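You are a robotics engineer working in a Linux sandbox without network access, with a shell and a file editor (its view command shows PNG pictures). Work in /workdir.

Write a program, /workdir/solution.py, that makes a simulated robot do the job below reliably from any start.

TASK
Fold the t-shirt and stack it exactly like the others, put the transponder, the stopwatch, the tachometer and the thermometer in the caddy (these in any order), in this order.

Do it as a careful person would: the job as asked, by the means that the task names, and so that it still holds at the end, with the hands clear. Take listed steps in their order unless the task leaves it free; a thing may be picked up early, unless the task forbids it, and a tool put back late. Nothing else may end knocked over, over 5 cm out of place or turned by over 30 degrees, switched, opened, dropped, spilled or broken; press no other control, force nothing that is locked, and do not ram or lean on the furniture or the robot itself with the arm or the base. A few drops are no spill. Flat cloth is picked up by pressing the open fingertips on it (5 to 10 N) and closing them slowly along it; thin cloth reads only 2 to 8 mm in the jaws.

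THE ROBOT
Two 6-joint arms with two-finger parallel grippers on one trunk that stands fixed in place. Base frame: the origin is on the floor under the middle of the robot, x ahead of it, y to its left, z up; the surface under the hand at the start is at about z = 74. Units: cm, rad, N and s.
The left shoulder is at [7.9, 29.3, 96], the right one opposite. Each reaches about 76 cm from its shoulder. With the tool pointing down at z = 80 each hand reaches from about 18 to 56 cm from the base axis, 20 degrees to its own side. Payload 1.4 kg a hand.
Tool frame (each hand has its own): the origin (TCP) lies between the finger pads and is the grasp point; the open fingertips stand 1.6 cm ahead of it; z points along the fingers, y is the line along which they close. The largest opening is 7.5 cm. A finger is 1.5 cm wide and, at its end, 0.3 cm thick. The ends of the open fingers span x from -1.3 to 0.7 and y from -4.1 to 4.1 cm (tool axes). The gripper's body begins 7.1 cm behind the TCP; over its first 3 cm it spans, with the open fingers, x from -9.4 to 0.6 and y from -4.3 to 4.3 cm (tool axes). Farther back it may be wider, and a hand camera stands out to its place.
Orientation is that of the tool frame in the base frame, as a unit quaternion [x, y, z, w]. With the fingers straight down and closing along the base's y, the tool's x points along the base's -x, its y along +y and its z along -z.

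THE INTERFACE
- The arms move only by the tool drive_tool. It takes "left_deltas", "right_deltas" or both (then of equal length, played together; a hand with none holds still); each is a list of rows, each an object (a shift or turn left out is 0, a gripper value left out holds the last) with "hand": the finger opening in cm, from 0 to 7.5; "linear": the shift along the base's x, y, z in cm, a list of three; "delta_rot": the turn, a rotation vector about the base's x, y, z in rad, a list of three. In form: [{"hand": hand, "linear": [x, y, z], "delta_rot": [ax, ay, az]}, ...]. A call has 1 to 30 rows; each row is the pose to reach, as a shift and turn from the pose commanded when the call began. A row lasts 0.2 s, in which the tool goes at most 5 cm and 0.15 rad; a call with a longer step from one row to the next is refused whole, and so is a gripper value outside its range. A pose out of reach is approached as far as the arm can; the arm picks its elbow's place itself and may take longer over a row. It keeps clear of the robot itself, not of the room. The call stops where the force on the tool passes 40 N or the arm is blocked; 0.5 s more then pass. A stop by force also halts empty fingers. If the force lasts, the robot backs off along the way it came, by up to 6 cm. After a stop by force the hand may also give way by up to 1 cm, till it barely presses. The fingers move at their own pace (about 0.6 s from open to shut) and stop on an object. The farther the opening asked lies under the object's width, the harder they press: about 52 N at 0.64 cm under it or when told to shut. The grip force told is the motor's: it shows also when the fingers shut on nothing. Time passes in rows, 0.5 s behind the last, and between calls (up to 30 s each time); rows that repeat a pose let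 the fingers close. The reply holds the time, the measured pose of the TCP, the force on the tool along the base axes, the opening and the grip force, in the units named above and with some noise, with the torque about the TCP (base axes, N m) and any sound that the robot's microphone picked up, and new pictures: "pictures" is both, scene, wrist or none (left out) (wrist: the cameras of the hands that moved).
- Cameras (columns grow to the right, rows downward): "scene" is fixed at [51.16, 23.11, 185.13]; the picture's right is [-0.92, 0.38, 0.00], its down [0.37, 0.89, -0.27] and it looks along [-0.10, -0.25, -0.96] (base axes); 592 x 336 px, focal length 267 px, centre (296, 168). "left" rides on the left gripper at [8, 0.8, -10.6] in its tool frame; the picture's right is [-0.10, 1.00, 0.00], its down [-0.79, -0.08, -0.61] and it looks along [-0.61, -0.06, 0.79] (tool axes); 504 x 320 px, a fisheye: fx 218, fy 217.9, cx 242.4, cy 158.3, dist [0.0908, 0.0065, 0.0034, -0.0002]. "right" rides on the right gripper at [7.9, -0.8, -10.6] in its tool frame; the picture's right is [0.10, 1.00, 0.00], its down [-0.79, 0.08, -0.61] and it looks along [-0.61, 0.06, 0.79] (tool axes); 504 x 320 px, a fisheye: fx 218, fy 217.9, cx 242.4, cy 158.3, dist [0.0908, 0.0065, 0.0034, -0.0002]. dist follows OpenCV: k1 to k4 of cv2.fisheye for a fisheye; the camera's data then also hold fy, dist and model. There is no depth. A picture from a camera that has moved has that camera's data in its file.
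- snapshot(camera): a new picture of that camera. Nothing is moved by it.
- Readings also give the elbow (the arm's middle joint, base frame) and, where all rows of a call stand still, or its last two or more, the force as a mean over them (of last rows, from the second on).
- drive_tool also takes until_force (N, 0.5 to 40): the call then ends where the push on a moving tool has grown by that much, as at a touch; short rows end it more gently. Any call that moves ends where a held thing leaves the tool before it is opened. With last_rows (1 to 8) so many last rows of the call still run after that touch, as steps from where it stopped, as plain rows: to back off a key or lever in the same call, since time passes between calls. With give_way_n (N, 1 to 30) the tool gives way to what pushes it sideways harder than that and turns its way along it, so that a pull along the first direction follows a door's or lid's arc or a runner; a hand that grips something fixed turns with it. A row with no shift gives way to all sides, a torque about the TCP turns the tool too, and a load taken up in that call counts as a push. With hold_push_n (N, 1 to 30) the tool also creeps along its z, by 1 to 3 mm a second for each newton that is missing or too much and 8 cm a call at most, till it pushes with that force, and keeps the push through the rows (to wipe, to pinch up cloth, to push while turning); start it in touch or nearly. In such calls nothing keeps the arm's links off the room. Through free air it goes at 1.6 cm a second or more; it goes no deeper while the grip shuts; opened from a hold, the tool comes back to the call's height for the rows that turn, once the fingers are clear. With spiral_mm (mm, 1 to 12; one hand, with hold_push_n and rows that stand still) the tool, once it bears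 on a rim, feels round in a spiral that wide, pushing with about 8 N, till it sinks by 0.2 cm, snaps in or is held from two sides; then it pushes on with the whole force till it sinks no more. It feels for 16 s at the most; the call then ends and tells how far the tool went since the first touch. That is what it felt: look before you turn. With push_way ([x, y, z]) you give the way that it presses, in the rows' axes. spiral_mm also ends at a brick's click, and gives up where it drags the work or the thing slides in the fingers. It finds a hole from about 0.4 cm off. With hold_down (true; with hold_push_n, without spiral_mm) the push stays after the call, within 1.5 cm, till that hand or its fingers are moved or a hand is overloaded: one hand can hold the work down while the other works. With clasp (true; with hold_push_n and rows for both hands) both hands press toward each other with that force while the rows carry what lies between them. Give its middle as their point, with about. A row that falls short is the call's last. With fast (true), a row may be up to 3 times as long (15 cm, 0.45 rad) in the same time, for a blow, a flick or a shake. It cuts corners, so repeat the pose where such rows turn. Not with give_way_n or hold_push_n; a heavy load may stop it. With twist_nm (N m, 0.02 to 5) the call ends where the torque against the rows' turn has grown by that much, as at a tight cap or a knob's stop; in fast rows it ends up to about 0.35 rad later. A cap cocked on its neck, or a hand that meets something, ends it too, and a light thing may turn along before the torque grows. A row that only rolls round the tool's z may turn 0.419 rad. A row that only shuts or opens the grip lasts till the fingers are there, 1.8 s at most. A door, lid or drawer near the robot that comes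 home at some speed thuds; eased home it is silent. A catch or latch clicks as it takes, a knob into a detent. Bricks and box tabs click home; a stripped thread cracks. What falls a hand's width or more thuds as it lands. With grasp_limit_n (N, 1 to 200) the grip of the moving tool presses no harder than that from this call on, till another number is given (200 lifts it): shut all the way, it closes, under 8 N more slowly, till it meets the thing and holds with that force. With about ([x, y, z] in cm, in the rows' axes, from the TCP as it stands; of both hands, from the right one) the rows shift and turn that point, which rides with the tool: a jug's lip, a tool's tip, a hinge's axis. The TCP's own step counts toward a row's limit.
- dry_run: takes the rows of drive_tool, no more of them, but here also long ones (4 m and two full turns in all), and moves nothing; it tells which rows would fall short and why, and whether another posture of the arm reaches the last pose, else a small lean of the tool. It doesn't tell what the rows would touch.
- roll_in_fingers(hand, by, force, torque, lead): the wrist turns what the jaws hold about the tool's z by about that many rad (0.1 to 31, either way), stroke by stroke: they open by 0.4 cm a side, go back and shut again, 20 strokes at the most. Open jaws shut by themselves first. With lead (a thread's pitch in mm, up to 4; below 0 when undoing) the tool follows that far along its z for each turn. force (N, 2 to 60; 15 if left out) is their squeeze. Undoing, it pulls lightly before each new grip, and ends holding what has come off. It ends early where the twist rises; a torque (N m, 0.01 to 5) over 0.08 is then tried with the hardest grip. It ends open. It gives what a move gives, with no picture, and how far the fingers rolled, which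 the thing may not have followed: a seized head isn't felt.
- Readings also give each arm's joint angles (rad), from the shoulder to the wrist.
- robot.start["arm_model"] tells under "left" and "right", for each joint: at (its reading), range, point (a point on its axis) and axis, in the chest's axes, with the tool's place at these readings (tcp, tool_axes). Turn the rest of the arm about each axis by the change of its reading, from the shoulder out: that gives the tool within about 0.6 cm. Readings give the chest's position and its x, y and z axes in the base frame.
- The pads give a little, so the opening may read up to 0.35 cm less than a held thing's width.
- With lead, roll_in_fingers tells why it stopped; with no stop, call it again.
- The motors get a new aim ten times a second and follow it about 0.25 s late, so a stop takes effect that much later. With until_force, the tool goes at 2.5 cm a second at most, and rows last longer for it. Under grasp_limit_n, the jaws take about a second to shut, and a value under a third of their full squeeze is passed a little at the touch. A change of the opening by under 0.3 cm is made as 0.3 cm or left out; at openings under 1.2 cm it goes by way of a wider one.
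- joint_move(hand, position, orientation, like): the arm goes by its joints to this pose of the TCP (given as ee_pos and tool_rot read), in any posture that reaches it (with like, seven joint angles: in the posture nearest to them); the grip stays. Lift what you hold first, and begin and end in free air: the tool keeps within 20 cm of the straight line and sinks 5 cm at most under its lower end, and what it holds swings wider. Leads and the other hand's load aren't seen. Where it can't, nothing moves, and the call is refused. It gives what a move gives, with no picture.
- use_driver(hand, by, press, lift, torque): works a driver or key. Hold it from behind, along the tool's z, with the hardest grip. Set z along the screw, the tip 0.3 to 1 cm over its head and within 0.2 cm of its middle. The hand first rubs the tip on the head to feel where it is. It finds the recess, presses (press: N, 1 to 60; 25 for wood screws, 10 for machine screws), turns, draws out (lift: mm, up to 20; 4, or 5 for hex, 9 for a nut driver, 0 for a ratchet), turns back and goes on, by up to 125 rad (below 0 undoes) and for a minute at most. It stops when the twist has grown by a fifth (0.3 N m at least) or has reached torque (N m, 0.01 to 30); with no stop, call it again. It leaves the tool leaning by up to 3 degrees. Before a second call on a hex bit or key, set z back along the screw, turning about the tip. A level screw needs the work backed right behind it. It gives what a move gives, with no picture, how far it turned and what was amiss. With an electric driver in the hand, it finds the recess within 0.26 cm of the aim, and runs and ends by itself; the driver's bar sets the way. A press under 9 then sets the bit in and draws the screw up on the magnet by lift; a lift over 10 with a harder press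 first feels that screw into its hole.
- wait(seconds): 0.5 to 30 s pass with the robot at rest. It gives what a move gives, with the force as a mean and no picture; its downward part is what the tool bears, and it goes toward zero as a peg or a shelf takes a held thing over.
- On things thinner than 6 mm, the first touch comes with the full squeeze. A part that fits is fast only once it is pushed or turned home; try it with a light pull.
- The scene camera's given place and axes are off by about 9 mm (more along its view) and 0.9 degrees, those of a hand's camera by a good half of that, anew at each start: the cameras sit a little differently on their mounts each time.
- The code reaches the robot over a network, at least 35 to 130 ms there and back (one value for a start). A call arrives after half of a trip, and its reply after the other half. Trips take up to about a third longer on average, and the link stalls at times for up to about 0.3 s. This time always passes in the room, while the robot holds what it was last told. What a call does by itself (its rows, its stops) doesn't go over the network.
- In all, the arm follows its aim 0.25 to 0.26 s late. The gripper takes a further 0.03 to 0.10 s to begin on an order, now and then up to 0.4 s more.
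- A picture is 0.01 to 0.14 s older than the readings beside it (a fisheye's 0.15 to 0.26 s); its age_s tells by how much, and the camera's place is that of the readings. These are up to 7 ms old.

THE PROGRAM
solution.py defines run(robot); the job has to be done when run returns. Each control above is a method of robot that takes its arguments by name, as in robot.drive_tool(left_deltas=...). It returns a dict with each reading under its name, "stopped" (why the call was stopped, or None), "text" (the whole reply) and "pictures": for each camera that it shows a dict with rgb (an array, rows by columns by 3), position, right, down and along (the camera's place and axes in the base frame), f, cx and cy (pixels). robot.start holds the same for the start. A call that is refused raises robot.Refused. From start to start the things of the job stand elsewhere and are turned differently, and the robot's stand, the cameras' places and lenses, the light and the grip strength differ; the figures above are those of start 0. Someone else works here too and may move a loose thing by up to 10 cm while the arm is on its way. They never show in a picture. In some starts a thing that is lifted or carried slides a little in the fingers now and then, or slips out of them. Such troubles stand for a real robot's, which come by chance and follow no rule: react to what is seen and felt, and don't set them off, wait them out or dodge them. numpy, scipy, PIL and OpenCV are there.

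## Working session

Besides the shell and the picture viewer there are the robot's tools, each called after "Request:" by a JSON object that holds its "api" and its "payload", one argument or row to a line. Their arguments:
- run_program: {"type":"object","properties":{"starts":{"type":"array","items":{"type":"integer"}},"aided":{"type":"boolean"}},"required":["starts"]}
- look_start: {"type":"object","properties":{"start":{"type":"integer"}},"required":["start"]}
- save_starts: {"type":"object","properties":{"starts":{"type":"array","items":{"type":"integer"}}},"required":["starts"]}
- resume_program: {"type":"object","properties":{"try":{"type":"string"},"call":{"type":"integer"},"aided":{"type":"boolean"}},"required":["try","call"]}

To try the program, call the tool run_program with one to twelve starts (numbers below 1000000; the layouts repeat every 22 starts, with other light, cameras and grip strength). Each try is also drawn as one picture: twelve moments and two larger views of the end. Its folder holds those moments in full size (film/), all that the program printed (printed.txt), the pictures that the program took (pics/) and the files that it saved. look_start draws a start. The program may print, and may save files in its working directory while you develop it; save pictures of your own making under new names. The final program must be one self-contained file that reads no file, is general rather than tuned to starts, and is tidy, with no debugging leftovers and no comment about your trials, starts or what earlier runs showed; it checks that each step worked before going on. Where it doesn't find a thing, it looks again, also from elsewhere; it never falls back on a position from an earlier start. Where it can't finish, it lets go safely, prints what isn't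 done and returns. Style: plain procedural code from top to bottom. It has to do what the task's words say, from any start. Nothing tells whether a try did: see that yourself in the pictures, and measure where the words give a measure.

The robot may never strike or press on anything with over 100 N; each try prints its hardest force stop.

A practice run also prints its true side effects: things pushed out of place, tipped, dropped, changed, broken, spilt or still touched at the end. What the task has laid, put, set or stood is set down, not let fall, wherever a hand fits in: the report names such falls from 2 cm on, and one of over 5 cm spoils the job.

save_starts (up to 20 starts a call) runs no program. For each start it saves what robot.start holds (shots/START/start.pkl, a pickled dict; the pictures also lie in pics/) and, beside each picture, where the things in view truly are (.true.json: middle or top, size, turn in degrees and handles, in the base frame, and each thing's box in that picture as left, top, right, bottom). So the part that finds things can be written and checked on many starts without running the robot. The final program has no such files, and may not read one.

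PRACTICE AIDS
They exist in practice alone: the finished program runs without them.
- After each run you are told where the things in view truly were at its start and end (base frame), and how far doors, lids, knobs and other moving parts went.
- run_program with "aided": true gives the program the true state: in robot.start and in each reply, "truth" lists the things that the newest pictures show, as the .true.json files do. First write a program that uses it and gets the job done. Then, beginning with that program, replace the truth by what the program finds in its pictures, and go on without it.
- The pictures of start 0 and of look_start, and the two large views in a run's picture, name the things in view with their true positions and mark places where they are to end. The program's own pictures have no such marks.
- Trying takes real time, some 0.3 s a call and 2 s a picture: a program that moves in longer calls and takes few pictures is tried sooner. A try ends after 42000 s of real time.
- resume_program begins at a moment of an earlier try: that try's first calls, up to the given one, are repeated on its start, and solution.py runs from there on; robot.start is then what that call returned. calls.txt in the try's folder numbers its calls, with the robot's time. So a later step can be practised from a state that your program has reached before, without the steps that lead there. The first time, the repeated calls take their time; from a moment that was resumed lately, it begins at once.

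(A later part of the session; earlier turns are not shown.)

View /workdir/v/s1.png

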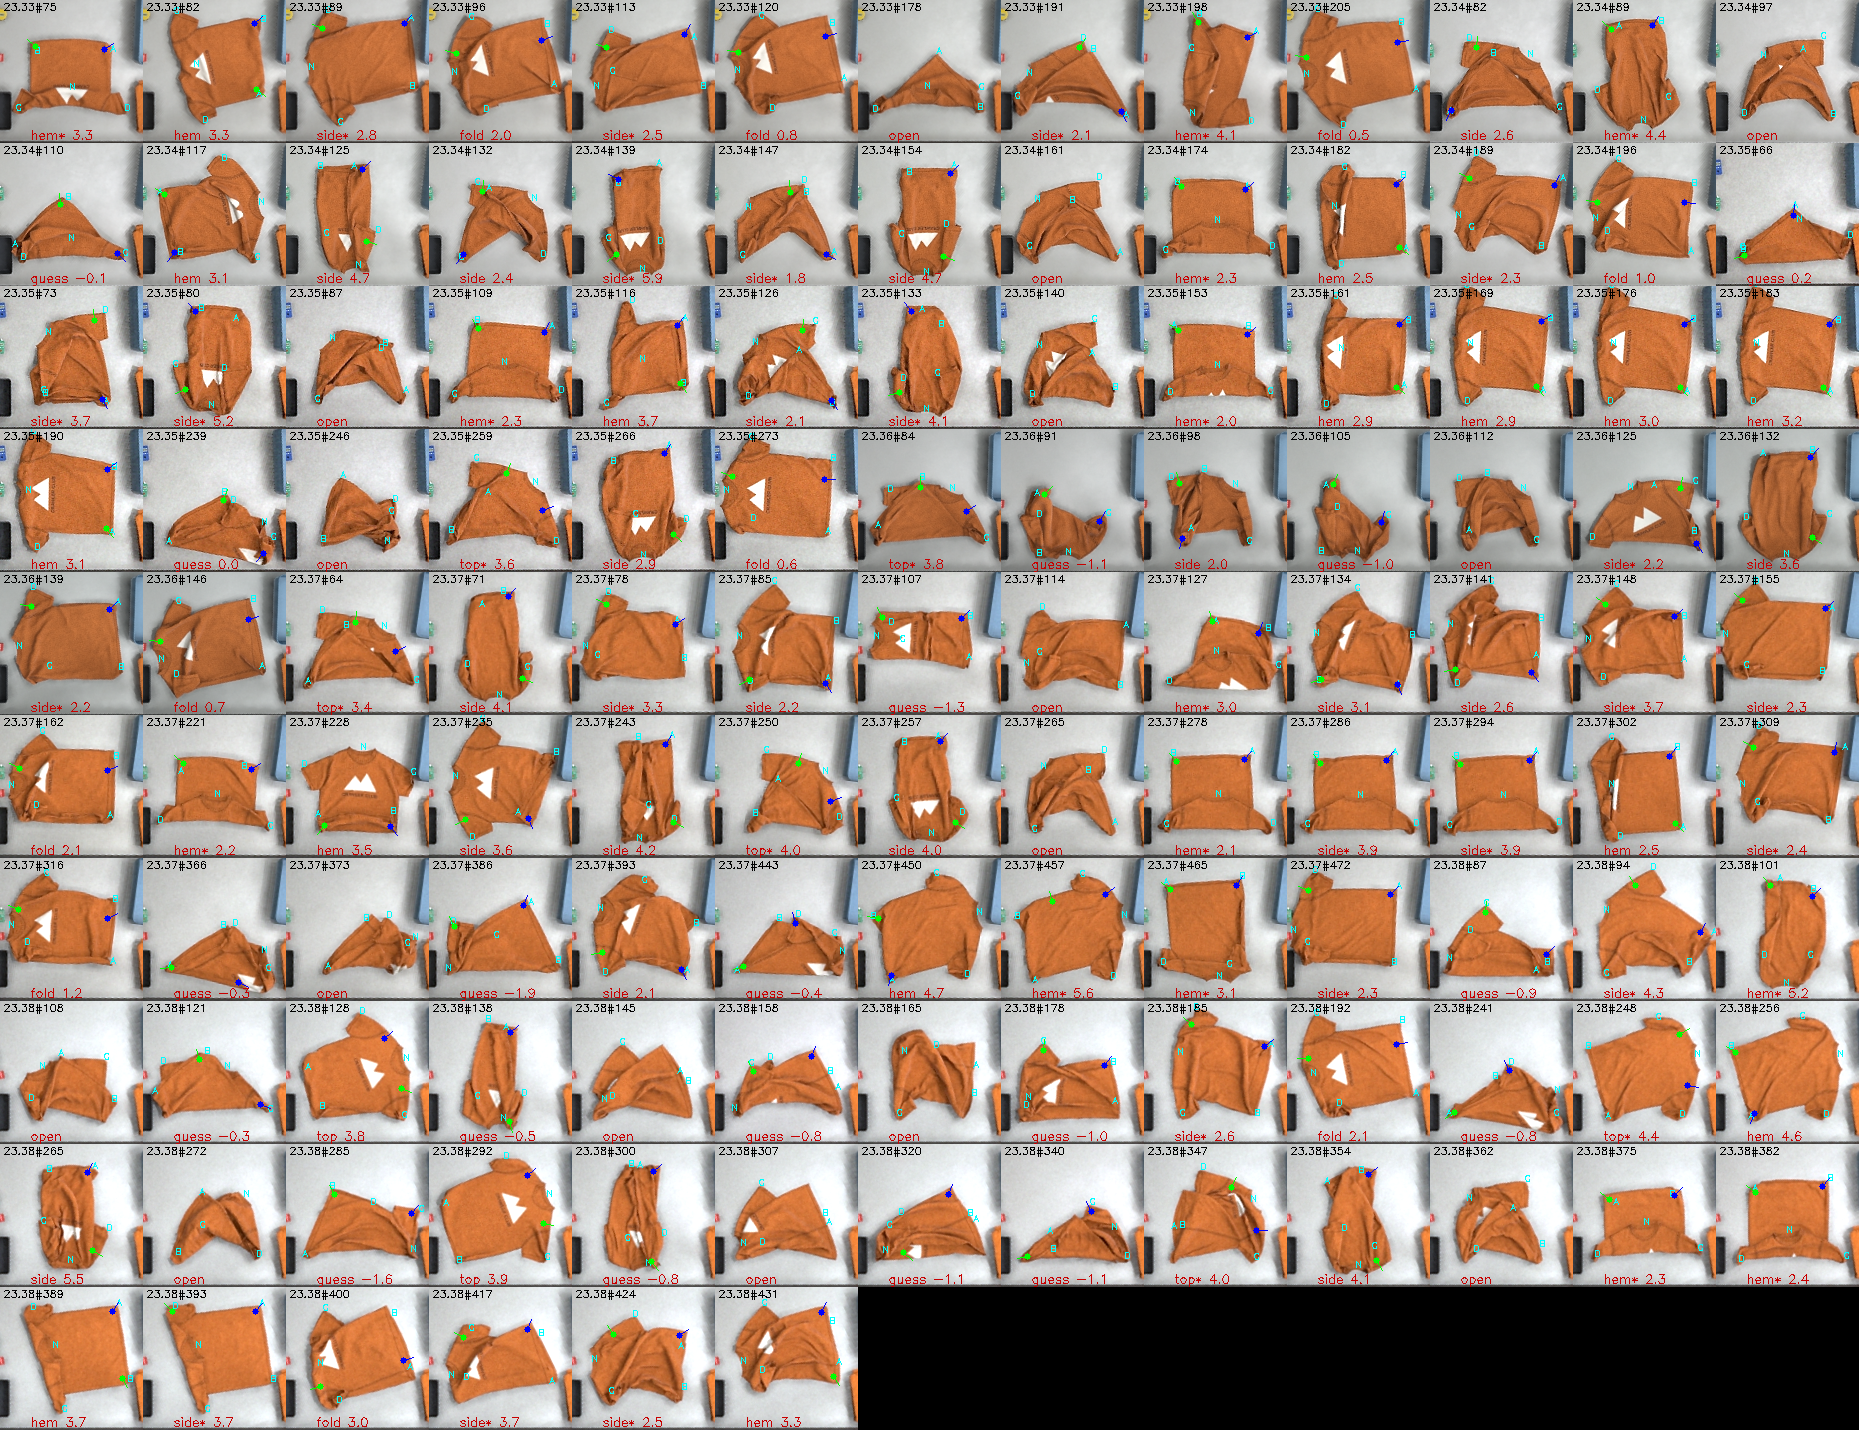

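View /workdir/v/s2.png

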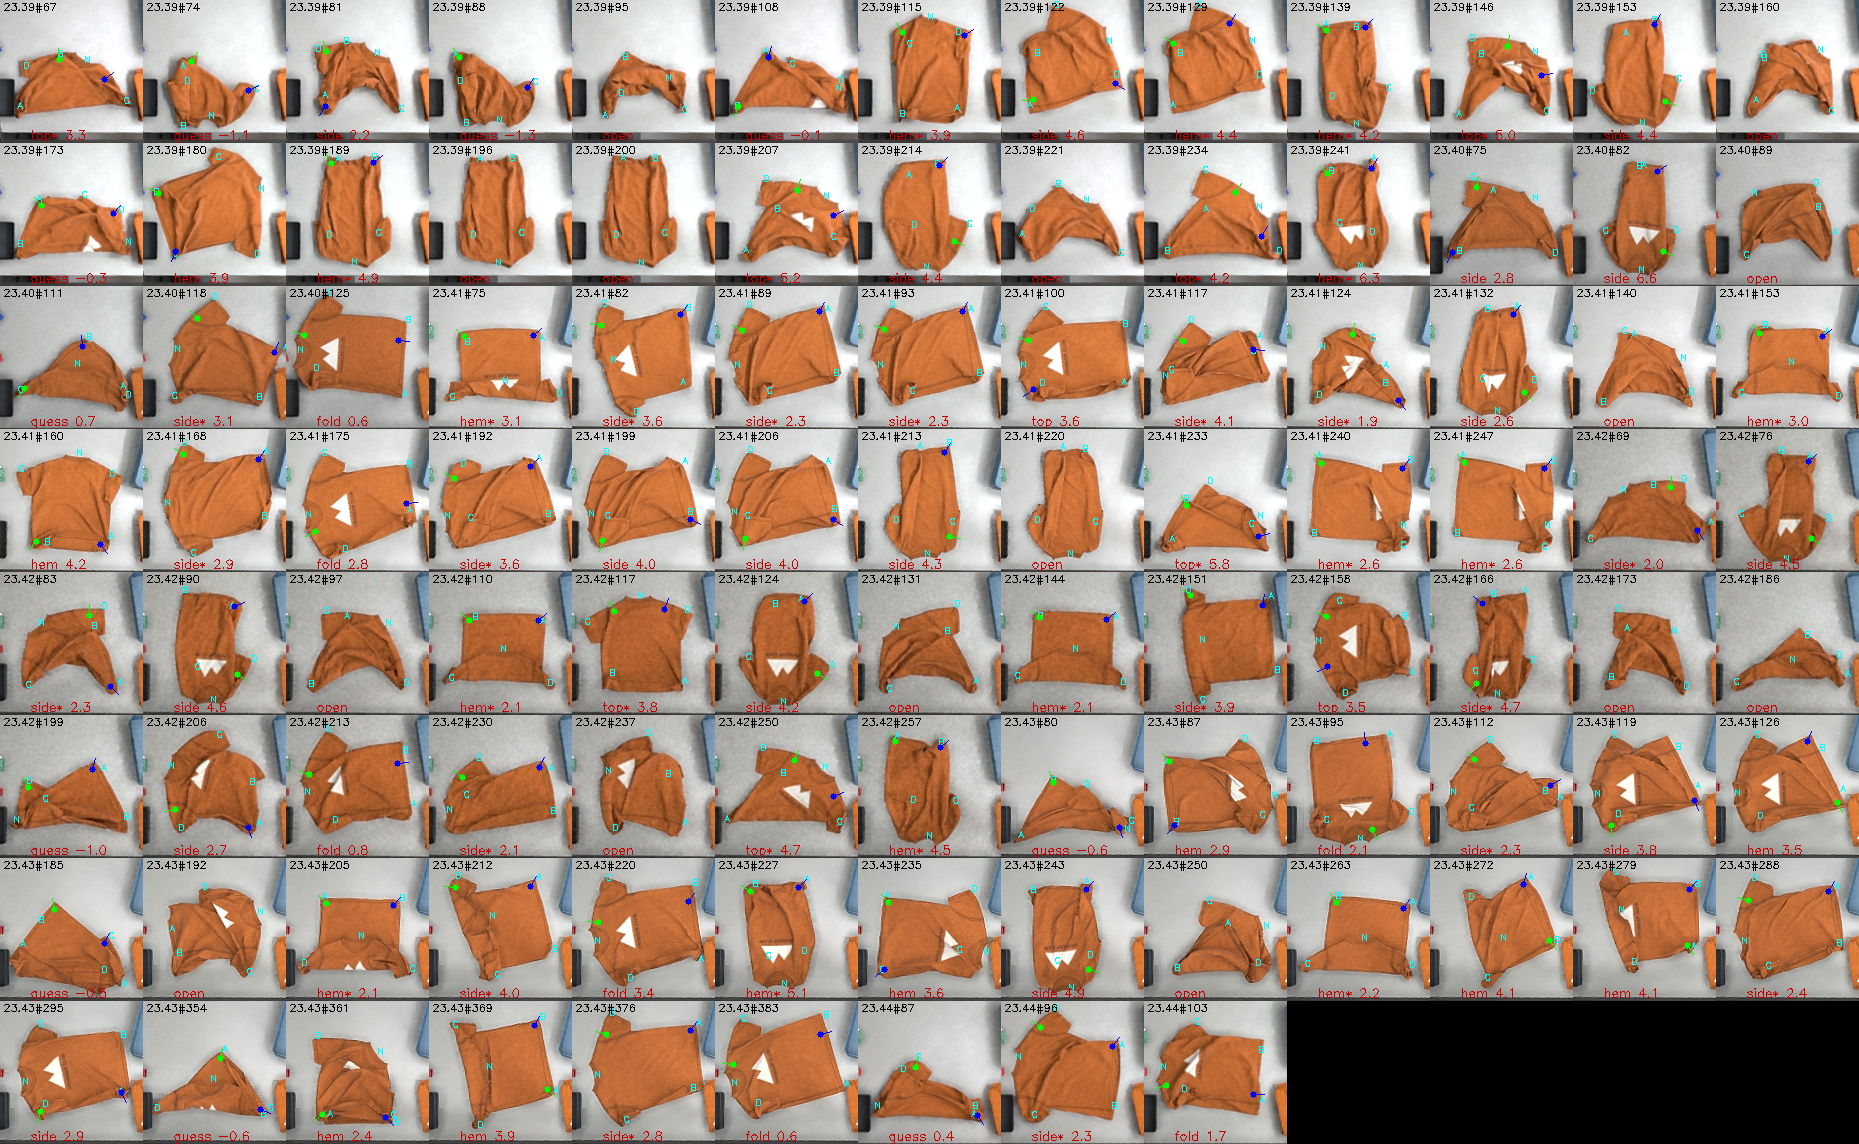

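```bash
cd /workdir; wc -l src/*.py; cat src/h_spread.py
```

```text
  159 src/a_arm.py
  246 src/b_move.py
  105 src/c_cam.py
  116 src/d_cal.py
   60 src/dbg.py
  127 src/e_shape.py
  144 src/f_room.py
  123 src/g_pinch.py
  271 src/h_spread.py
  148 src/i_fold.py
  218 src/k_items.py
   12 src/var.py
   23 src/z_run.py
 1752 total

# ---------------------------------------------------------------- spreading the shirt

HANG_Z = 135.0
CHEST_X = 43.0
# Where the flat shirt is gripped, an outside point that lies nearest to that place, and the middle of the rim that shows it.
GRIPS = {"hem corner": [(13.9, 2.0), (21.0, -5.0), HEM_CORNER], "hem fold": [(7.2, 2.8), (7.2, -1.0), HEM_CORNER],
         "sleeve": [(21.0, 36.2), (25.0, 42.5), CUFF_TOP], "shoulder": [(17.0, 38.8), (19.5, 43.0), (3, 45)],
         "yoke": [(11.3, 41.5), (13.4, 46.3), (3, 45)], "shoulder fold": [(7.5, 43.1), (9.0, 47.2), (3, 45)]}


def watch_pose(rig, side):
    return pose_at(side, [33, rig["middle"] + 23 * SIGN[side], 98], -0.7 * SIGN[side], 0.9)


def hanging_length(picture, top):
    """How far the cloth in a hand's picture hangs down below the point top."""
    mask = morph(colour_mask(cv2.blur(balanced(picture), (3, 3)), "cloth"), cv2.MORPH_OPEN, 1)
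    eye, forward, lengths = picture["position"], unit((top - picture["position"]) * [1, 1, 0]), [25]
    for patch in patches(mask, 60):
        d = rays(picture, pixels_of(patch))
        points = eye + d * ((top - eye) @ forward / np.maximum(d @ forward, 0.01))[:, None]
        if np.median(np.linalg.norm(points[:, :2] - top[:2], axis=1)) < 11:
            lengths.append(top[2] - points[:, 2].min())
    return min(max(lengths), 54)


def corners_of(rig, mask):
    """Places where the cloth's edge juts out, and how sharply; far ones count more, as they hung free when it was laid."""
    outline, corners = outline_of(mask), []
    fullness = cv2.filter2D(mask.astype(np.float32), -1, disc(5 / CELL) / disc(5 / CELL).sum())
    score = (0.004 * np.minimum(outline[:, 0], 62) - np.maximum(value_at(fullness, outline), 0.25)
             + 0.01 * np.minimum(np.linalg.norm(outline - PLAN[mask].mean(0), axis=1), 14)
             - 0.1 * np.maximum(4 - table_gaps(rig, outline), 0))
    for point, _ in rig["failed grips"][-6:]:
        score[np.linalg.norm(outline - point[:2], axis=1) < 6] -= 0.15
    for _ in range(6):
        corners.append((outline[score.argmax()], score.max()))
        score[np.linalg.norm(outline - corners[-1][0], axis=1) < 7] -= 1
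    return corners


def pick_up_corner(rig, mask):
    """One hand takes a corner of the heap. Gives that hand, or None."""
    for corner, _ in corners_of(rig, mask):
        spot = edge_spot(rig, mask, corner, HEAP)
        plans = {s: plan_pinch(rig, {s: spot}, HEAP) for s in SIDES}
        side = min(SIDES, key=lambda s: plans[s][1])
        if plans[side][1] < 2:
            break
    return side if pinch(rig, {side: spot}, plans[side][0], HEAP) else None


def take_far_end(rig, holder):
    """The holder hangs the shirt up and trails its end over the table, where the other hand takes it.

    Gives the length of cloth between the hands, or None."""
    taker = OTHER[holder]
    top, away = np.array([47, rig["middle"] + 7 * SIGN[taker], HANG_Z]), np.array([0, SIGN[holder], 0])
    rising = at_height((rig["aim"][holder][0] * 2 + top) / 3, max(rig["aim"][holder][0][2], TABLE + 26))
    drive(rig, stage({holder: pose_at(holder, rising), taker: parked(rig, taker)}),
          stage({holder: pose_at(holder, top), taker: watch_pose(rig, taker)}, {taker: 7}, hold=2))
    if holding(rig) != [holder]:
        return None
    length = hanging_length(take_picture(rig, taker), fingertip(measured(rig, holder)))
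    note("LENGTH", round(length, 1), brief())
    end = at_height(top + 30 * away, TABLE + max(length - 19, 8))
    drive(rig, stage({holder: pose_at(holder, at_height(top + away, TABLE + length + 2))}),
          stage({holder: pose_at(holder, end, -0.8 * SIGN[holder])}, step=4))
    mask = shirt_mask(rig, take_picture(rig, "scene"))[0]
    if mask is None or holding(rig) != [holder]:
        return None
    spots = {taker: edge_spot(rig, mask, end - 200 * away, HEAP)}
    return length - 2.5 if pinch(rig, spots, plan_pinch(rig, spots, HEAP)[0], HEAP) else None


def trailing(drop):
    """How a hand trails so much hanging cloth onto the table: rows of way still to go, height, lean ahead and pace."""
    top = min(drop + 15, 53)
    return np.array([(drop + 13, top, 0, 3), (drop + 10, top - 4, 0, 3.5), (drop + 4.5, drop + 1, 0, 4.4),
                     (drop / 2 + 0.5, drop / 2, 0.2, 4.4), (5, 5.5, 0.45, 4), (0, 2.2, 0.6, 2)])


def doubling(turning):
    """Likewise for a shirt held by a fold line: its low side is trailed so far backward, and its middle laid over that."""
    return np.array([(turning - 31, 38.3, 0, 2.5), (turning - 27, 34.3, 0, 2), (turning - 12, 20.8, 0, 3.3),
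                     (turning - 2, 17.5, 0, 3), (turning, 16.8, 0, 0.8), (14.3, 15.3, 0.1, 3), (8, 5, 0.3, 3.3),
                     (0, 2.5, 0.4, 1.8)])


def lay_out(ends, profiles, travel, yaws, final_yaws):
    """The path on which the hands follow their profiles, till the fingertips are at their ends."""
    path = [{} for _ in profiles["left"]]
    for s in SIDES:
        for i, (back, height, lead, _) in enumerate(profiles[s]):
            point = at_height(ends[s], TABLE + height) - back * level(travel)
            point[0] = np.clip(point[0], NEAREST_X, 73.5 - 1.5 * i)
            path[i][s] = held(point, yaws[s] if height > 6 else final_yaws[s], travel, lead)
    return path


def open_up(rig, holder):
    """From a hold in one hand: takes the shirt by two far ends, pulls it open and lays it down."""
    for last in (False, False, True):
        span = take_far_end(rig, holder)
        if span is None:
            return put_down(rig)
        taker = OTHER[holder]
        lifted = {taker: held([47, rig["middle"] + (span - 25) * SIGN[taker], TABLE + 32], -SIGN[taker]),
                  holder: held([47, rig["middle"] + 21 * SIGN[holder], TABLE + 32], -SIGN[holder])}
        if span > 43 or last:
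            break
        glide(rig, [lifted], 4.8)
        let_go(rig, {holder: [0, 6 * SIGN[holder], 0]})
        holder = taker
    yaws = {s: -1.2 * SIGN[s] for s in SIDES}
    paths = [lay_out({s: [27, rig["middle"] + SIGN[s] * width / 2] for s in SIDES}, dict.fromkeys(SIDES, trailing(24)),
                     np.pi, yaws, yaws) for width in (span, min(span, 43))]
    if glide(rig, [lifted] + paths[0][1:4] + paths[1][4:], 4.4):
        return let_go(rig, dict.fromkeys(SIDES, 5 * level(np.pi)))
    return put_down(rig)


def awkwardness(rig, frame):
    """How badly a flat shirt lies with its collar to the left: askew, too near or far, or with no room to be gripped."""
    fingers = placed(frame, [(-7.2, -2.4), (7.2, -2.4), (-9.3, 48), (9.3, 48), (17.6, -1.7)])
    crowding = np.append(np.maximum(2 - table_gaps(rig, placed(frame, SHIRT_RIM[0][::4])), 0) / 2,
                         np.maximum(3.2 - table_gaps(rig, fingers), 0))
    return (crowding ** 2).sum() + 40 * frame[2] ** 2 + 0.1 * (placed(frame, [0, 36])[0] - CHEST_X) ** 2


def best_place(rig):
    """The frame in which the flat shirt lies best."""
    frames = [np.append([CHEST_X + x, rig["middle"] + y] - placed([0, 0, angle], [0, 36]) * [1, 0.62], angle)
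              for x in (0, 2, 4) for y in sorted(np.arange(-6, 6.1, 0.5), key=abs) for angle in 0.06 * np.arange(-4, 5)]
    return min(frames, key=lambda frame: awkwardness(rig, frame))


def choose_lay(rig, lays):
    """The lay that costs least, the arms' strain included, with its twist and the axes for its pinch; or None."""
    best = {"cost": 9}
    for lay in sorted(lays, key=lambda lay: lay["cost"])[:11]:
        spots, ends = lay["spots"], lay["ends"]
        twist = wrapped(angle_of(ends["left"] - ends["right"]) - angle_of(spots["left"][0] - spots["right"][0]))
        crossing = sum(max(-SIGN[s] * bearing(s, spots[s][0]) - 1.15, 0) for s in SIDES)
        cost = lay["cost"] + 0.1 * twist ** 2 + 20 * max(abs(twist) - 2.1, 0) + 4 * crossing
        if cost < best["cost"]:
            plan, strain = plan_pinch(rig, spots, SHEET, dict.fromkeys(SIDES, twist))
            note("OPTION", lay["name"], lay["over"], round(cost, 2), "twist", round(twist, 2), "travel", round(lay["travel"], 2), "plan", round(strain, 2))
            if strain < 3.5 and cost + 0.6 * strain < best["cost"]:
                best = dict(lay, cost=cost + 0.6 * strain, twist=twist, plan=plan)
    return best if "plan" in best else None


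def lay_anew(rig, lay):
    """Takes the shirt at the lay's two spots, hangs it up and lays it down. True if it was held to the end."""
    spots, plan, twist, travel = lay["spots"], lay["plan"], lay["twist"], lay["travel"]
    note("RELAY", lay["name"], lay["ends"], round(travel, 1), lay["over"])
    if not pinch(rig, spots, plan, SHEET):
        return False
    folds, line = lay["name"] == "fold", angle_of(lay["ends"]["left"] - lay["ends"]["right"])
    skew = {s: 0 if folds else (yaw_of(plan[s]) + twist - travel) % np.pi - np.pi / 2 for s in SIDES}
    yaws = {s: yaw_of(plan[s]) + twist - skew[s] for s in SIDES}
    path = lay_out(lay["ends"], lay["profiles"], travel, yaws, {s: yaws[s] + skew[s] * (1 - 2 * lay["over"]) for s in SIDES})
    for wishes, s in itertools.product(path if folds else [], SIDES):
        wishes[s] = wishes[s][0], turn(0.7 * SIGN[s] * level(line + np.pi / 2)) @ wishes[s][1]
    start, top = (np.mean([points[s][0] for s in SIDES], 0) for points in (spots, path[0]))
    lift = []
    for share, height in ((0.02, 0.15), (0.3, 0.5), (0.75, 0.95)):
        arms = {s: (1 - height) * turn(share * twist * UP) @ (spots[s][0] - start)
                + height * turn((share - 1) * twist * UP) @ (path[0][s][0] - top) for s in SIDES}
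        lift.append({s: held(start + [share, share, height] * (top - start) + arms[s],
                             yaw_of(plan[s]) + share * (twist - skew[s])) for s in SIDES})
    if not glide(rig, lift + path, (4, 4.8, 4.8, *lay["profiles"]["left"][:, 3])):
        put_down(rig)
        return False
    note("LANDED", {s: true_tip(rig, s) - path[-1][s][0] for s in spots}, folds and peek(rig))
    let_go(rig, {s: 3 * SIGN[s] * level(line) if folds else 5.5 * level(travel) for s in SIDES})
    return True


def grip_on(rig, mask, frame, name, side):
    """A grip on one side of the shirt: its spot, its place on the flat shirt, and the doubt that the cloth lies cleanly."""
    place, target, centre = np.array(GRIPS[name]) * [side, 1]
    local, misfit = fit_stretch(mask, centre, 10.5, frame)
    local = local if misfit < 0.24 else frame
    spot = edge_spot(rig, mask, placed(local, target), SHEET)
    off = seen_from(local, spot[0]) - place
    return {"spot": spot, "place": place + np.clip(off, -5, 5), "frame": local,
            "doubt": min(10 * max(misfit - 0.14, 0) + 0.3 * max(np.linalg.norm(off) - 1.5, 0), 4)}


def lay_by(name, cost, grips, goal, mirror, travel, profile):
    """A lay that brings the left and the right hand's grips, pulled taut, to their places in the goal frame."""
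    places = [grip["place"] * [mirror, 1] for grip in grips]
    ends, apart = placed(goal, places), np.linalg.norm(grips[0]["spot"][0] - grips[1]["spot"][0])
    length = np.linalg.norm(ends[0] - ends[1])
    span = max(np.clip(apart + 3, length - 3.7, length + 0.3), apart) + 3.3 * (name == "fold")
    return {"name": name, "cost": cost, "travel": travel, "over": mirror < 0, "angle": goal[2],
            "spots": {s: grip["spot"] for s, grip in zip(SIDES, grips)},
            "ends": {s: ends.mean(0) + SIGN[s] * span / 2 * unit(ends[0] - ends[1]) for s in SIDES},
            "profiles": {s: profile(abs(u), v) for s, (u, v) in zip(SIDES, places)}}


def shortfall(a, b):
    """How much nearer two grips lie to each other than on the flat shirt, beyond what a wrinkle explains."""
    return max(np.linalg.norm(a["place"] - b["place"]) - np.linalg.norm(a["spot"][0] - b["spot"][0]) - 3, 0)


def fold_lay(rig, grips, side):
    """The lay that takes the flat shirt by the fold line on this side, and tucks both sides under."""
    ends, goal = [grips["shoulder fold", side], grips["hem fold", side]], rig["place"]
    astray = sum(abs(side * grips[name, side]["place"][0] - GRIPS[name][0][0]) for name in ("shoulder fold", "hem fold"))
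    cost = (0.85 - 0.35 * side + 1.8 * (ends[0]["doubt"] + ends[1]["doubt"]) + 0.8 * shortfall(*ends) + max(astray - 0.8, 0)
            + 0.3 * (grips["hem corner", -side]["doubt"] + grips["shoulder fold", -side]["doubt"])
            + 0.1 * grips["sleeve", side]["doubt"])
    return lay_by("fold", cost, ends, goal, 1, goal[2] + np.pi * (side < 0), lambda u, v: doubling(24 + 0.075 * v))


def side_lay(rig, cost, ends, side):
    """The lay that takes the shirt by both ends of this side, and trails it toward the robot with its collar to the left."""
    return lay_by("side", cost, ends, rig["place"], -side, rig["place"][2] + np.pi, lambda u, v: trailing(16.5 + u))


def lays_by_shape(rig, mask, frame, face_up, done):
    """The ways to lay a shirt whose shape is known; each costs about the number of lays that it leaves to do."""
    grips = {(name, side): grip_on(rig, mask, frame, name, side) for name in GRIPS for side in (1, -1)}
    neck_doubt, lays = min(grips["shoulder fold", side]["doubt"] for side in (1, -1)), []
    collar_near, collar_far = np.array([66, rig["middle"] + 2, np.pi / 2]), np.array([24, rig["middle"] - 2, -np.pi / 2])
    for side in (1, -1):
        if face_up and value_at(mask, placed(grips["shoulder fold", side]["frame"], [15 * side, 37])):
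            lays.append(fold_lay(rig, grips, side))
        ends = [grips["shoulder" if grips["shoulder", side]["doubt"] < 1 else "sleeve", side], grips["hem corner", side]]
        cost = (3 - (face_up == (side < 0)) + 0.1 * ends[0]["doubt"] + min(0.5 * ends[1]["doubt"] ** 2, 2)
                + 0.1 * shortfall(*ends) + 0.35 * neck_doubt
                + (side < 0) * (0.5 * done[-3:].count(("side", False)) + face_up * min(neck_doubt, 1)))
        lays.append(side_lay(rig, cost, ends, side))
        for name, extra, weight in (("yoke", 0, 0.9), ("sleeve", 0.7, 0.3)):
            ends = [grips[name, side], grips[name, -side]]
            cost = 4.2 - (face_up == (side > 0)) + extra + weight * (ends[0]["doubt"] + ends[1]["doubt"])
            lays.append(lay_by("top", cost, ends, collar_near, side, np.pi, lambda u, v: trailing(v)))
        ends = [grips["hem corner", side], grips["hem corner", -side]]
        cost = 3.8 - (face_up == (side < 0)) + 0.4 * (ends[0]["doubt"] + ends[1]["doubt"]) + 0.2 * shortfall(*ends)
        lays.append(lay_by("hem", cost - 0.2 * neck_doubt, ends, collar_far, -side, np.pi, lambda u, v: trailing(45 - v)))
    # Laid by a diagonal, the shirt shows one sleeve far off, and the hem corner below that is its near end.
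    outline, side = outline_of(mask), max((1, -1), key=lambda side: grips["sleeve", side]["spot"][0][0])
    from_neck = np.linalg.norm(outline - placed(frame, NECK), axis=1)
    if np.sin(frame[2]) < -0.5 and grips["hem corner", side]["doubt"] > 3 and neck_doubt < 1 and from_neck.max() > 33:
        tail = {"spot": edge_spot(rig, mask, outline[from_neck.argmax()], SHEET),
                "place": np.array(GRIPS["hem corner"][0]) * [side, 1]}
        lays.append(side_lay(rig, 1.5, [grips["sleeve", side], tail], side))
    for lay in lays:
        names = [name for name, _ in done]
        lay["cost"] += 0.25 * max(names[-7:].count("side") - 2, 0) if lay["name"] == "side" else 0.6 * names[-3:].count(lay["name"])
    note("CLEAN", {name: [round(grips[name, side]["doubt"], 1) for side in (1, -1)] for name in GRIPS})
    return lays


def lays_by_corners(rig, mask):
    """The ways to lay the half open shirt by two corners that may be the ends of one of its sides."""
    lays = []
    for (a, sharp_a), (b, sharp_b) in itertools.combinations(corners_of(rig, mask), 2):
        spots = dict(zip(SIDES, (edge_spot(rig, mask, point, SHEET) for point in sorted((a, b), key=lambda p: -p[1]))))
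        span = np.linalg.norm(spots["left"][0] - spots["right"][0])
        if 24 < span < 42:
            lays.append({"name": "guess", "cost": -1 - 10 * (sharp_a + sharp_b) + 0.08 * abs(span - 34), "spots": spots,
                         "ends": {s: np.array([26, rig["middle"] + SIGN[s] * span / 2]) for s in SIDES},
                         "profiles": dict.fromkeys(SIDES, trailing(34)), "travel": np.pi, "over": False, "angle": None})
    return lays
```

```bash
cd /workdir; cat src/i_fold.py; cat src/z_run.py src/var.py
```

```text
# ---------------------------------------------------------------- folding and stacking the shirt

BANDS = np.arange(5, 42, 6)
CREASE = 23.0
PILE_EDGES = np.array([12.2, 10.75])
# The way of the fingertips' middle over the pile, and where the top shirt's print is to lie then.
ONTO_PILE = [(12, -0.8, 28), (13, -0.8, 24), (6.5, -0.7, 20.5), (-2.8, -0.4, 10), (-7.6, -0.2, 5.5), (-9.4, -0.1, 2.8)]
PRINT_ON_PILE, PRINT_LEVEL = np.array([-4.0, 0.0]), PILE_TOP + 2.8


def edges_of(mask, frame):
    """Where the cloth ends to the near and to the far side of the frame's middle line, from the hem to the shoulders."""
    u, v = seen_from(frame, outline_of(mask)).T
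    return np.array([[side * np.max(side * u[np.abs(v - band) < 2], initial=0) for band in BANDS] for side in (-1, 1)])


def read_strip(rig, mask, white):
    """The frame of the shirt with its sides folded under, and whether it lies straight, whole and of the right width."""
    local, misfit = fit_stretch(mask, NECK, 8, rig["place"])
    slope, foot = np.polyfit(BANDS, edges_of(mask, rig["place"]).mean(0), 1)
    frame = np.append(placed(rig["place"], [foot, 0]), rig["place"][2] - np.arctan(slope))
    off = seen_from(frame, placed(local, NECK)) - NECK
    frame[:2] = placed(frame, [0, off[1]])
    (u, v), halves = seen_from(frame, outline_of(mask)).T, np.abs(edges_of(mask, frame))
    note("STRIP", halves[0], halves[1], "neck", round(misfit, 2), off, "v", np.percentile(v, [0, 8, 100]), "umax", round(np.abs(u).max(), 1), "white", area_of(white), "axis", round(foot, 1), round(slope, 3))
    return frame, (misfit < 0.32 and abs(off[0]) < 2 and np.abs(u).max() < 12.5 and halves.min() > 7 and v.min() < 2
                   and np.percentile(v, 8) < 3 and 8.6 < halves[:, 3:].mean() < 11.3 and area_of(white) > 46)


def next_lay(rig, mask, white, done, angle, strip=None):
    """The lay that brings the shirt on best, or None if it has to be opened from one corner."""
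    frame, score = match_shirt(mask, angle) if strip is None else (strip, 1)
    area, lay = area_of(mask), None
    face_up = area_of(white & (np.linalg.norm(PLAN - placed(frame, PRINT_MIDDLE), axis=2) < 9)) > 8
    note_match(frame, score, mask, white, face_up)
    if (area > 1280 or area > 950 and (score > 0.58 or angle is not None)
            or area > 650 and (score == 1 or fit_stretch(mask, NECK, 12)[1] < NECK_SEEN)):
        lay = choose_lay(rig, lays_by_shape(rig, mask, frame, face_up, done))
    if not lay and area > 650 and done[-1][0] != "guess":
        lay = choose_lay(rig, lays_by_corners(rig, mask))
    return lay


def fold_sides(rig):
    """Spreads the shirt, and lays it face up with its sides folded under. Gives the mask and the frame of that strip."""
    done, angle, folded = [("open", False)], None, False
    while rig["lays left"]:
        rig["lays left"] -= 1
        mask, white = look_at_shirt(rig, 1.2 if folded else 0.5)
        strip, neat = read_strip(rig, mask, white) if folded else (None, False)
        if neat:
            return mask, strip
        lay = next_lay(rig, mask, white, done, angle, strip)
        done.append((lay["name"], lay["over"]) if lay else done[0])
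        if lay and lay_anew(rig, lay):
            angle, folded = lay["angle"], lay["name"] == "fold"
        elif not lay and (holder := pick_up_corner(rig, mask)):
            open_up(rig, holder)
            angle, folded = None, False
    raise GivenUp("the shirt could not be spread and folded")


def pinch_middle(rig, mask, frame):
    """Pinches up a ridge across the strip at both its edges; the right hand goes first and leans aside for the left."""
    spots = {s: (at_height(placed(frame, [edge + SIGN[s] * LAYERS["bite"], CREASE]), TOUCH_LEVEL), frame[2] + np.pi / 2)
             for s, edge in zip(SIDES, edges_of(mask, frame)[:, 3])}
    poses = {s: arranged(rig, {s: (spots[s][0], tool_axes(frame[2], 0.45 * (s == "left")))}, even=7, square=2)[0][s]
             for s in SIDES}
    aside = arranged(dict(rig, aim=poses), {"right": (spots["right"][0] + 2 * UP, poses["right"][1])}, caution=0.5)[0]
    plan = {s: poses[s][1] for s in SIDES}
    return (pinch(rig, {"right": spots["right"]}, plan, LAYERS) and peek(rig)
            and drive(rig, stage({"right": aimed(rig, "right", aside["right"])}))
            and pinch(rig, {"left": spots["left"]}, plan, LAYERS))


def stack_strip(rig, mask, frame):
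    """Lifts the strip at its middle, so that it hangs in two, and trails it onto the pile, collar up. True if it did."""
    def both(middle, z, share):
        return {s: (at_height(placed([*middle, frame[2] + share * twist], [-SIGN[s] * span / 2, 0]), z),
                    tool_axes(frame[2] + share * twist, 0.1 + 0.25 * SIGN[s])) for s in SIDES}

    pile = np.array(rig["boxes"]["pile"])
    twist = wrapped(pile[2] - np.pi / 2 - frame[2])
    if pinch_middle(rig, mask, frame):
        tips = np.array([true_tip(rig, s)[:2] for s in SIDES])
        span, above, beside = np.linalg.norm(tips[0] - tips[1]) + 1.0, tips.mean(0), placed(pile, [10, 14])
        carry = [both(above, TABLE + 10, 0.05), both(above, TABLE + 27, 0.15), both(above, PILE_TOP + 28, 0.35),
                 both((above + beside) / 2, PILE_TOP + 30, 0.65), both(beside, PILE_TOP + 30, 0.95)]
        lay = [both(np.maximum(placed(pile, place), [NEAREST_X, -np.inf]), PILE_TOP + height, 1)
               for *place, height in ONTO_PILE]
        if glide(rig, carry + lay[:1], (2.5, 3.5, 3, 3.5, 3.5, 2.5)) and peek(rig) and glide(rig, lay[1:], (1.5, 2, 2.5, 2, 1.2)):
            note("LANDED", {s: true_tip(rig, s) - lay[-1][s][0] for s in SIDES}, span, peek(rig))
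            let_go(rig, {s: 4.5 * SIGN[s] * level(pile[2] + np.pi / 2) for s in SIDES}, 2.4)
            return True
    put_down(rig)
    return False


def lies_neatly(rig):
    """Whether nothing juts out beyond the pile, and the top shirt shows its print whole and where the others do."""
    pile, pictures, juts = np.array(rig["boxes"]["pile"]), [], []
    for side in (1, -1):
        above = within_reach("right", at_height(placed(pile, [-2.5, 0.8 + side * PILE_EDGES[1]]), PILE_TOP + 16),
                             tool_axes(pile[2], -0.25))
        withdraw(rig, {"left": parked(rig, "left"), "right": aimed(rig, "right", above)}, {"right": 7.5})
        pictures.append(take_picture(rig, "right"))
    overview(rig)
    pictures.append(take_picture(rig, "scene"))
    for picture, way in zip(pictures, np.array([[0, 1], [0, -1], [1, 0]])):
        cloth = colour_mask(plan_view(picture, PILE_TOP + 1), "cloth") & covered(placed(pile, CORNERS * (PILE_EDGES + 7)))
        for patch in patches(morph(cloth, cv2.MORPH_OPEN, 2))[:1]:
            juts.append((seen_from(pile, outline_of(patch)) @ way).max() - PILE_EDGES @ np.abs(way))
    note("JUTS", np.array(juts))
    for picture in pictures[::-1]:
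        outline = find_mark(picture, "print", pile)
        if outline is not None:
            outline = on_level(picture, project(picture, np.insert(outline, 2, TABLE + MARK_HEIGHT["print"], axis=1)), PRINT_LEVEL)
            off = seen_from(pile, hull_centre(outline[:, :2])) - PRINT_ON_PILE
            note("PRINT", off, round(cv2.contourArea(outline[:, :2].astype(np.float32))))
            return max(juts, default=9) < 2.2 and abs(off[0]) < 2.3 and abs(off[1]) < 2
    return False


def take_off_pile(rig):
    """The right hand lifts the shirt off the pile again, and it is opened on the table. True if it got hold of it."""
    pile = np.array(rig["boxes"]["pile"])
    for place in ([6, -4], [0, 0], [0, 6], [-3, -6], [7, 5]):
        spots = {"right": (at_height(placed(pile, place), PILE_TOP + 0.6), pile[2] + np.pi / 2)}
        if pinch(rig, spots, plan_pinch(rig, spots, SHEET)[0], SHEET):
            drive(rig, stage({"right": pose_at("right", at_height(placed(pile, [6, 3]), PILE_TOP + 44))}, step=4))
            open_up(rig, "right")
            return True
    return False


def fold_shirt(rig):
    """Folds and stacks the shirt, and begins anew where that has not come out neatly."""
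    rig["place"] = best_place(rig)
    note("PLACE", rig["place"].round(2).tolist(), round(awkwardness(rig, rig["place"]), 1))
    for attempts_left in range(4, -1, -1):
        if stack_strip(rig, *fold_sides(rig)):
            neat = lies_neatly(rig)
            final_look(rig, neat)
            if neat:
                return
            if attempts_left and not take_off_pile(rig):
                break
    raise GivenUp("the shirt is not neatly folded on the pile")

# ---------------------------------------------------------------- the job


def run(robot):
    robot = spy(robot)
    if MODE != "full": return experiment(robot)
    rig = {"robot": robot, "reply": robot.start, "boxes": {"plate": ROBOT_PLATE, "bound": (0, 300, 0, 1, 1, 0)},
           "shut on cloth": set(), "failed grips": [],
           "fixes": {"scene": np.zeros(6), "left": np.zeros(15), "right": np.zeros(15)}}
    rig["aim"] = {s: measured(rig, s) for s in SIDES}
    note_rig(rig)
    try:
        survey(rig)
    except GivenUp as reason:
        print("Nothing is done:", reason)
        return
    for step in (make_room, fold_shirt, fill_caddy):
        try:
            step(rig)
        except GivenUp as reason:
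            print("Not done:", reason)
    overview(rig)
MODE='full'; REAL_LIMIT=9500
BIAS=-0.15
def variant(i): pass
def experiment(robot):
    import base64; DBG['t0']=time.time()
    rig=pickle.loads(base64.b64decode(RIG)); rig.update(robot=robot); note_rig(rig); rig['reply']=robot.wait(seconds=0.5)
    global read_strip
    plain=read_strip; read_strip=lambda *a:(plain(*a)[0],True)
    if MODE=='stack':
        mask,white=look_at_shirt(rig,1.2); strip=mask,read_strip(rig,mask,white)[0]
    else: strip=fold_sides(rig)
    if MODE!='fold' and stack_strip(rig,*strip): final_look(rig,lies_neatly(rig))
```

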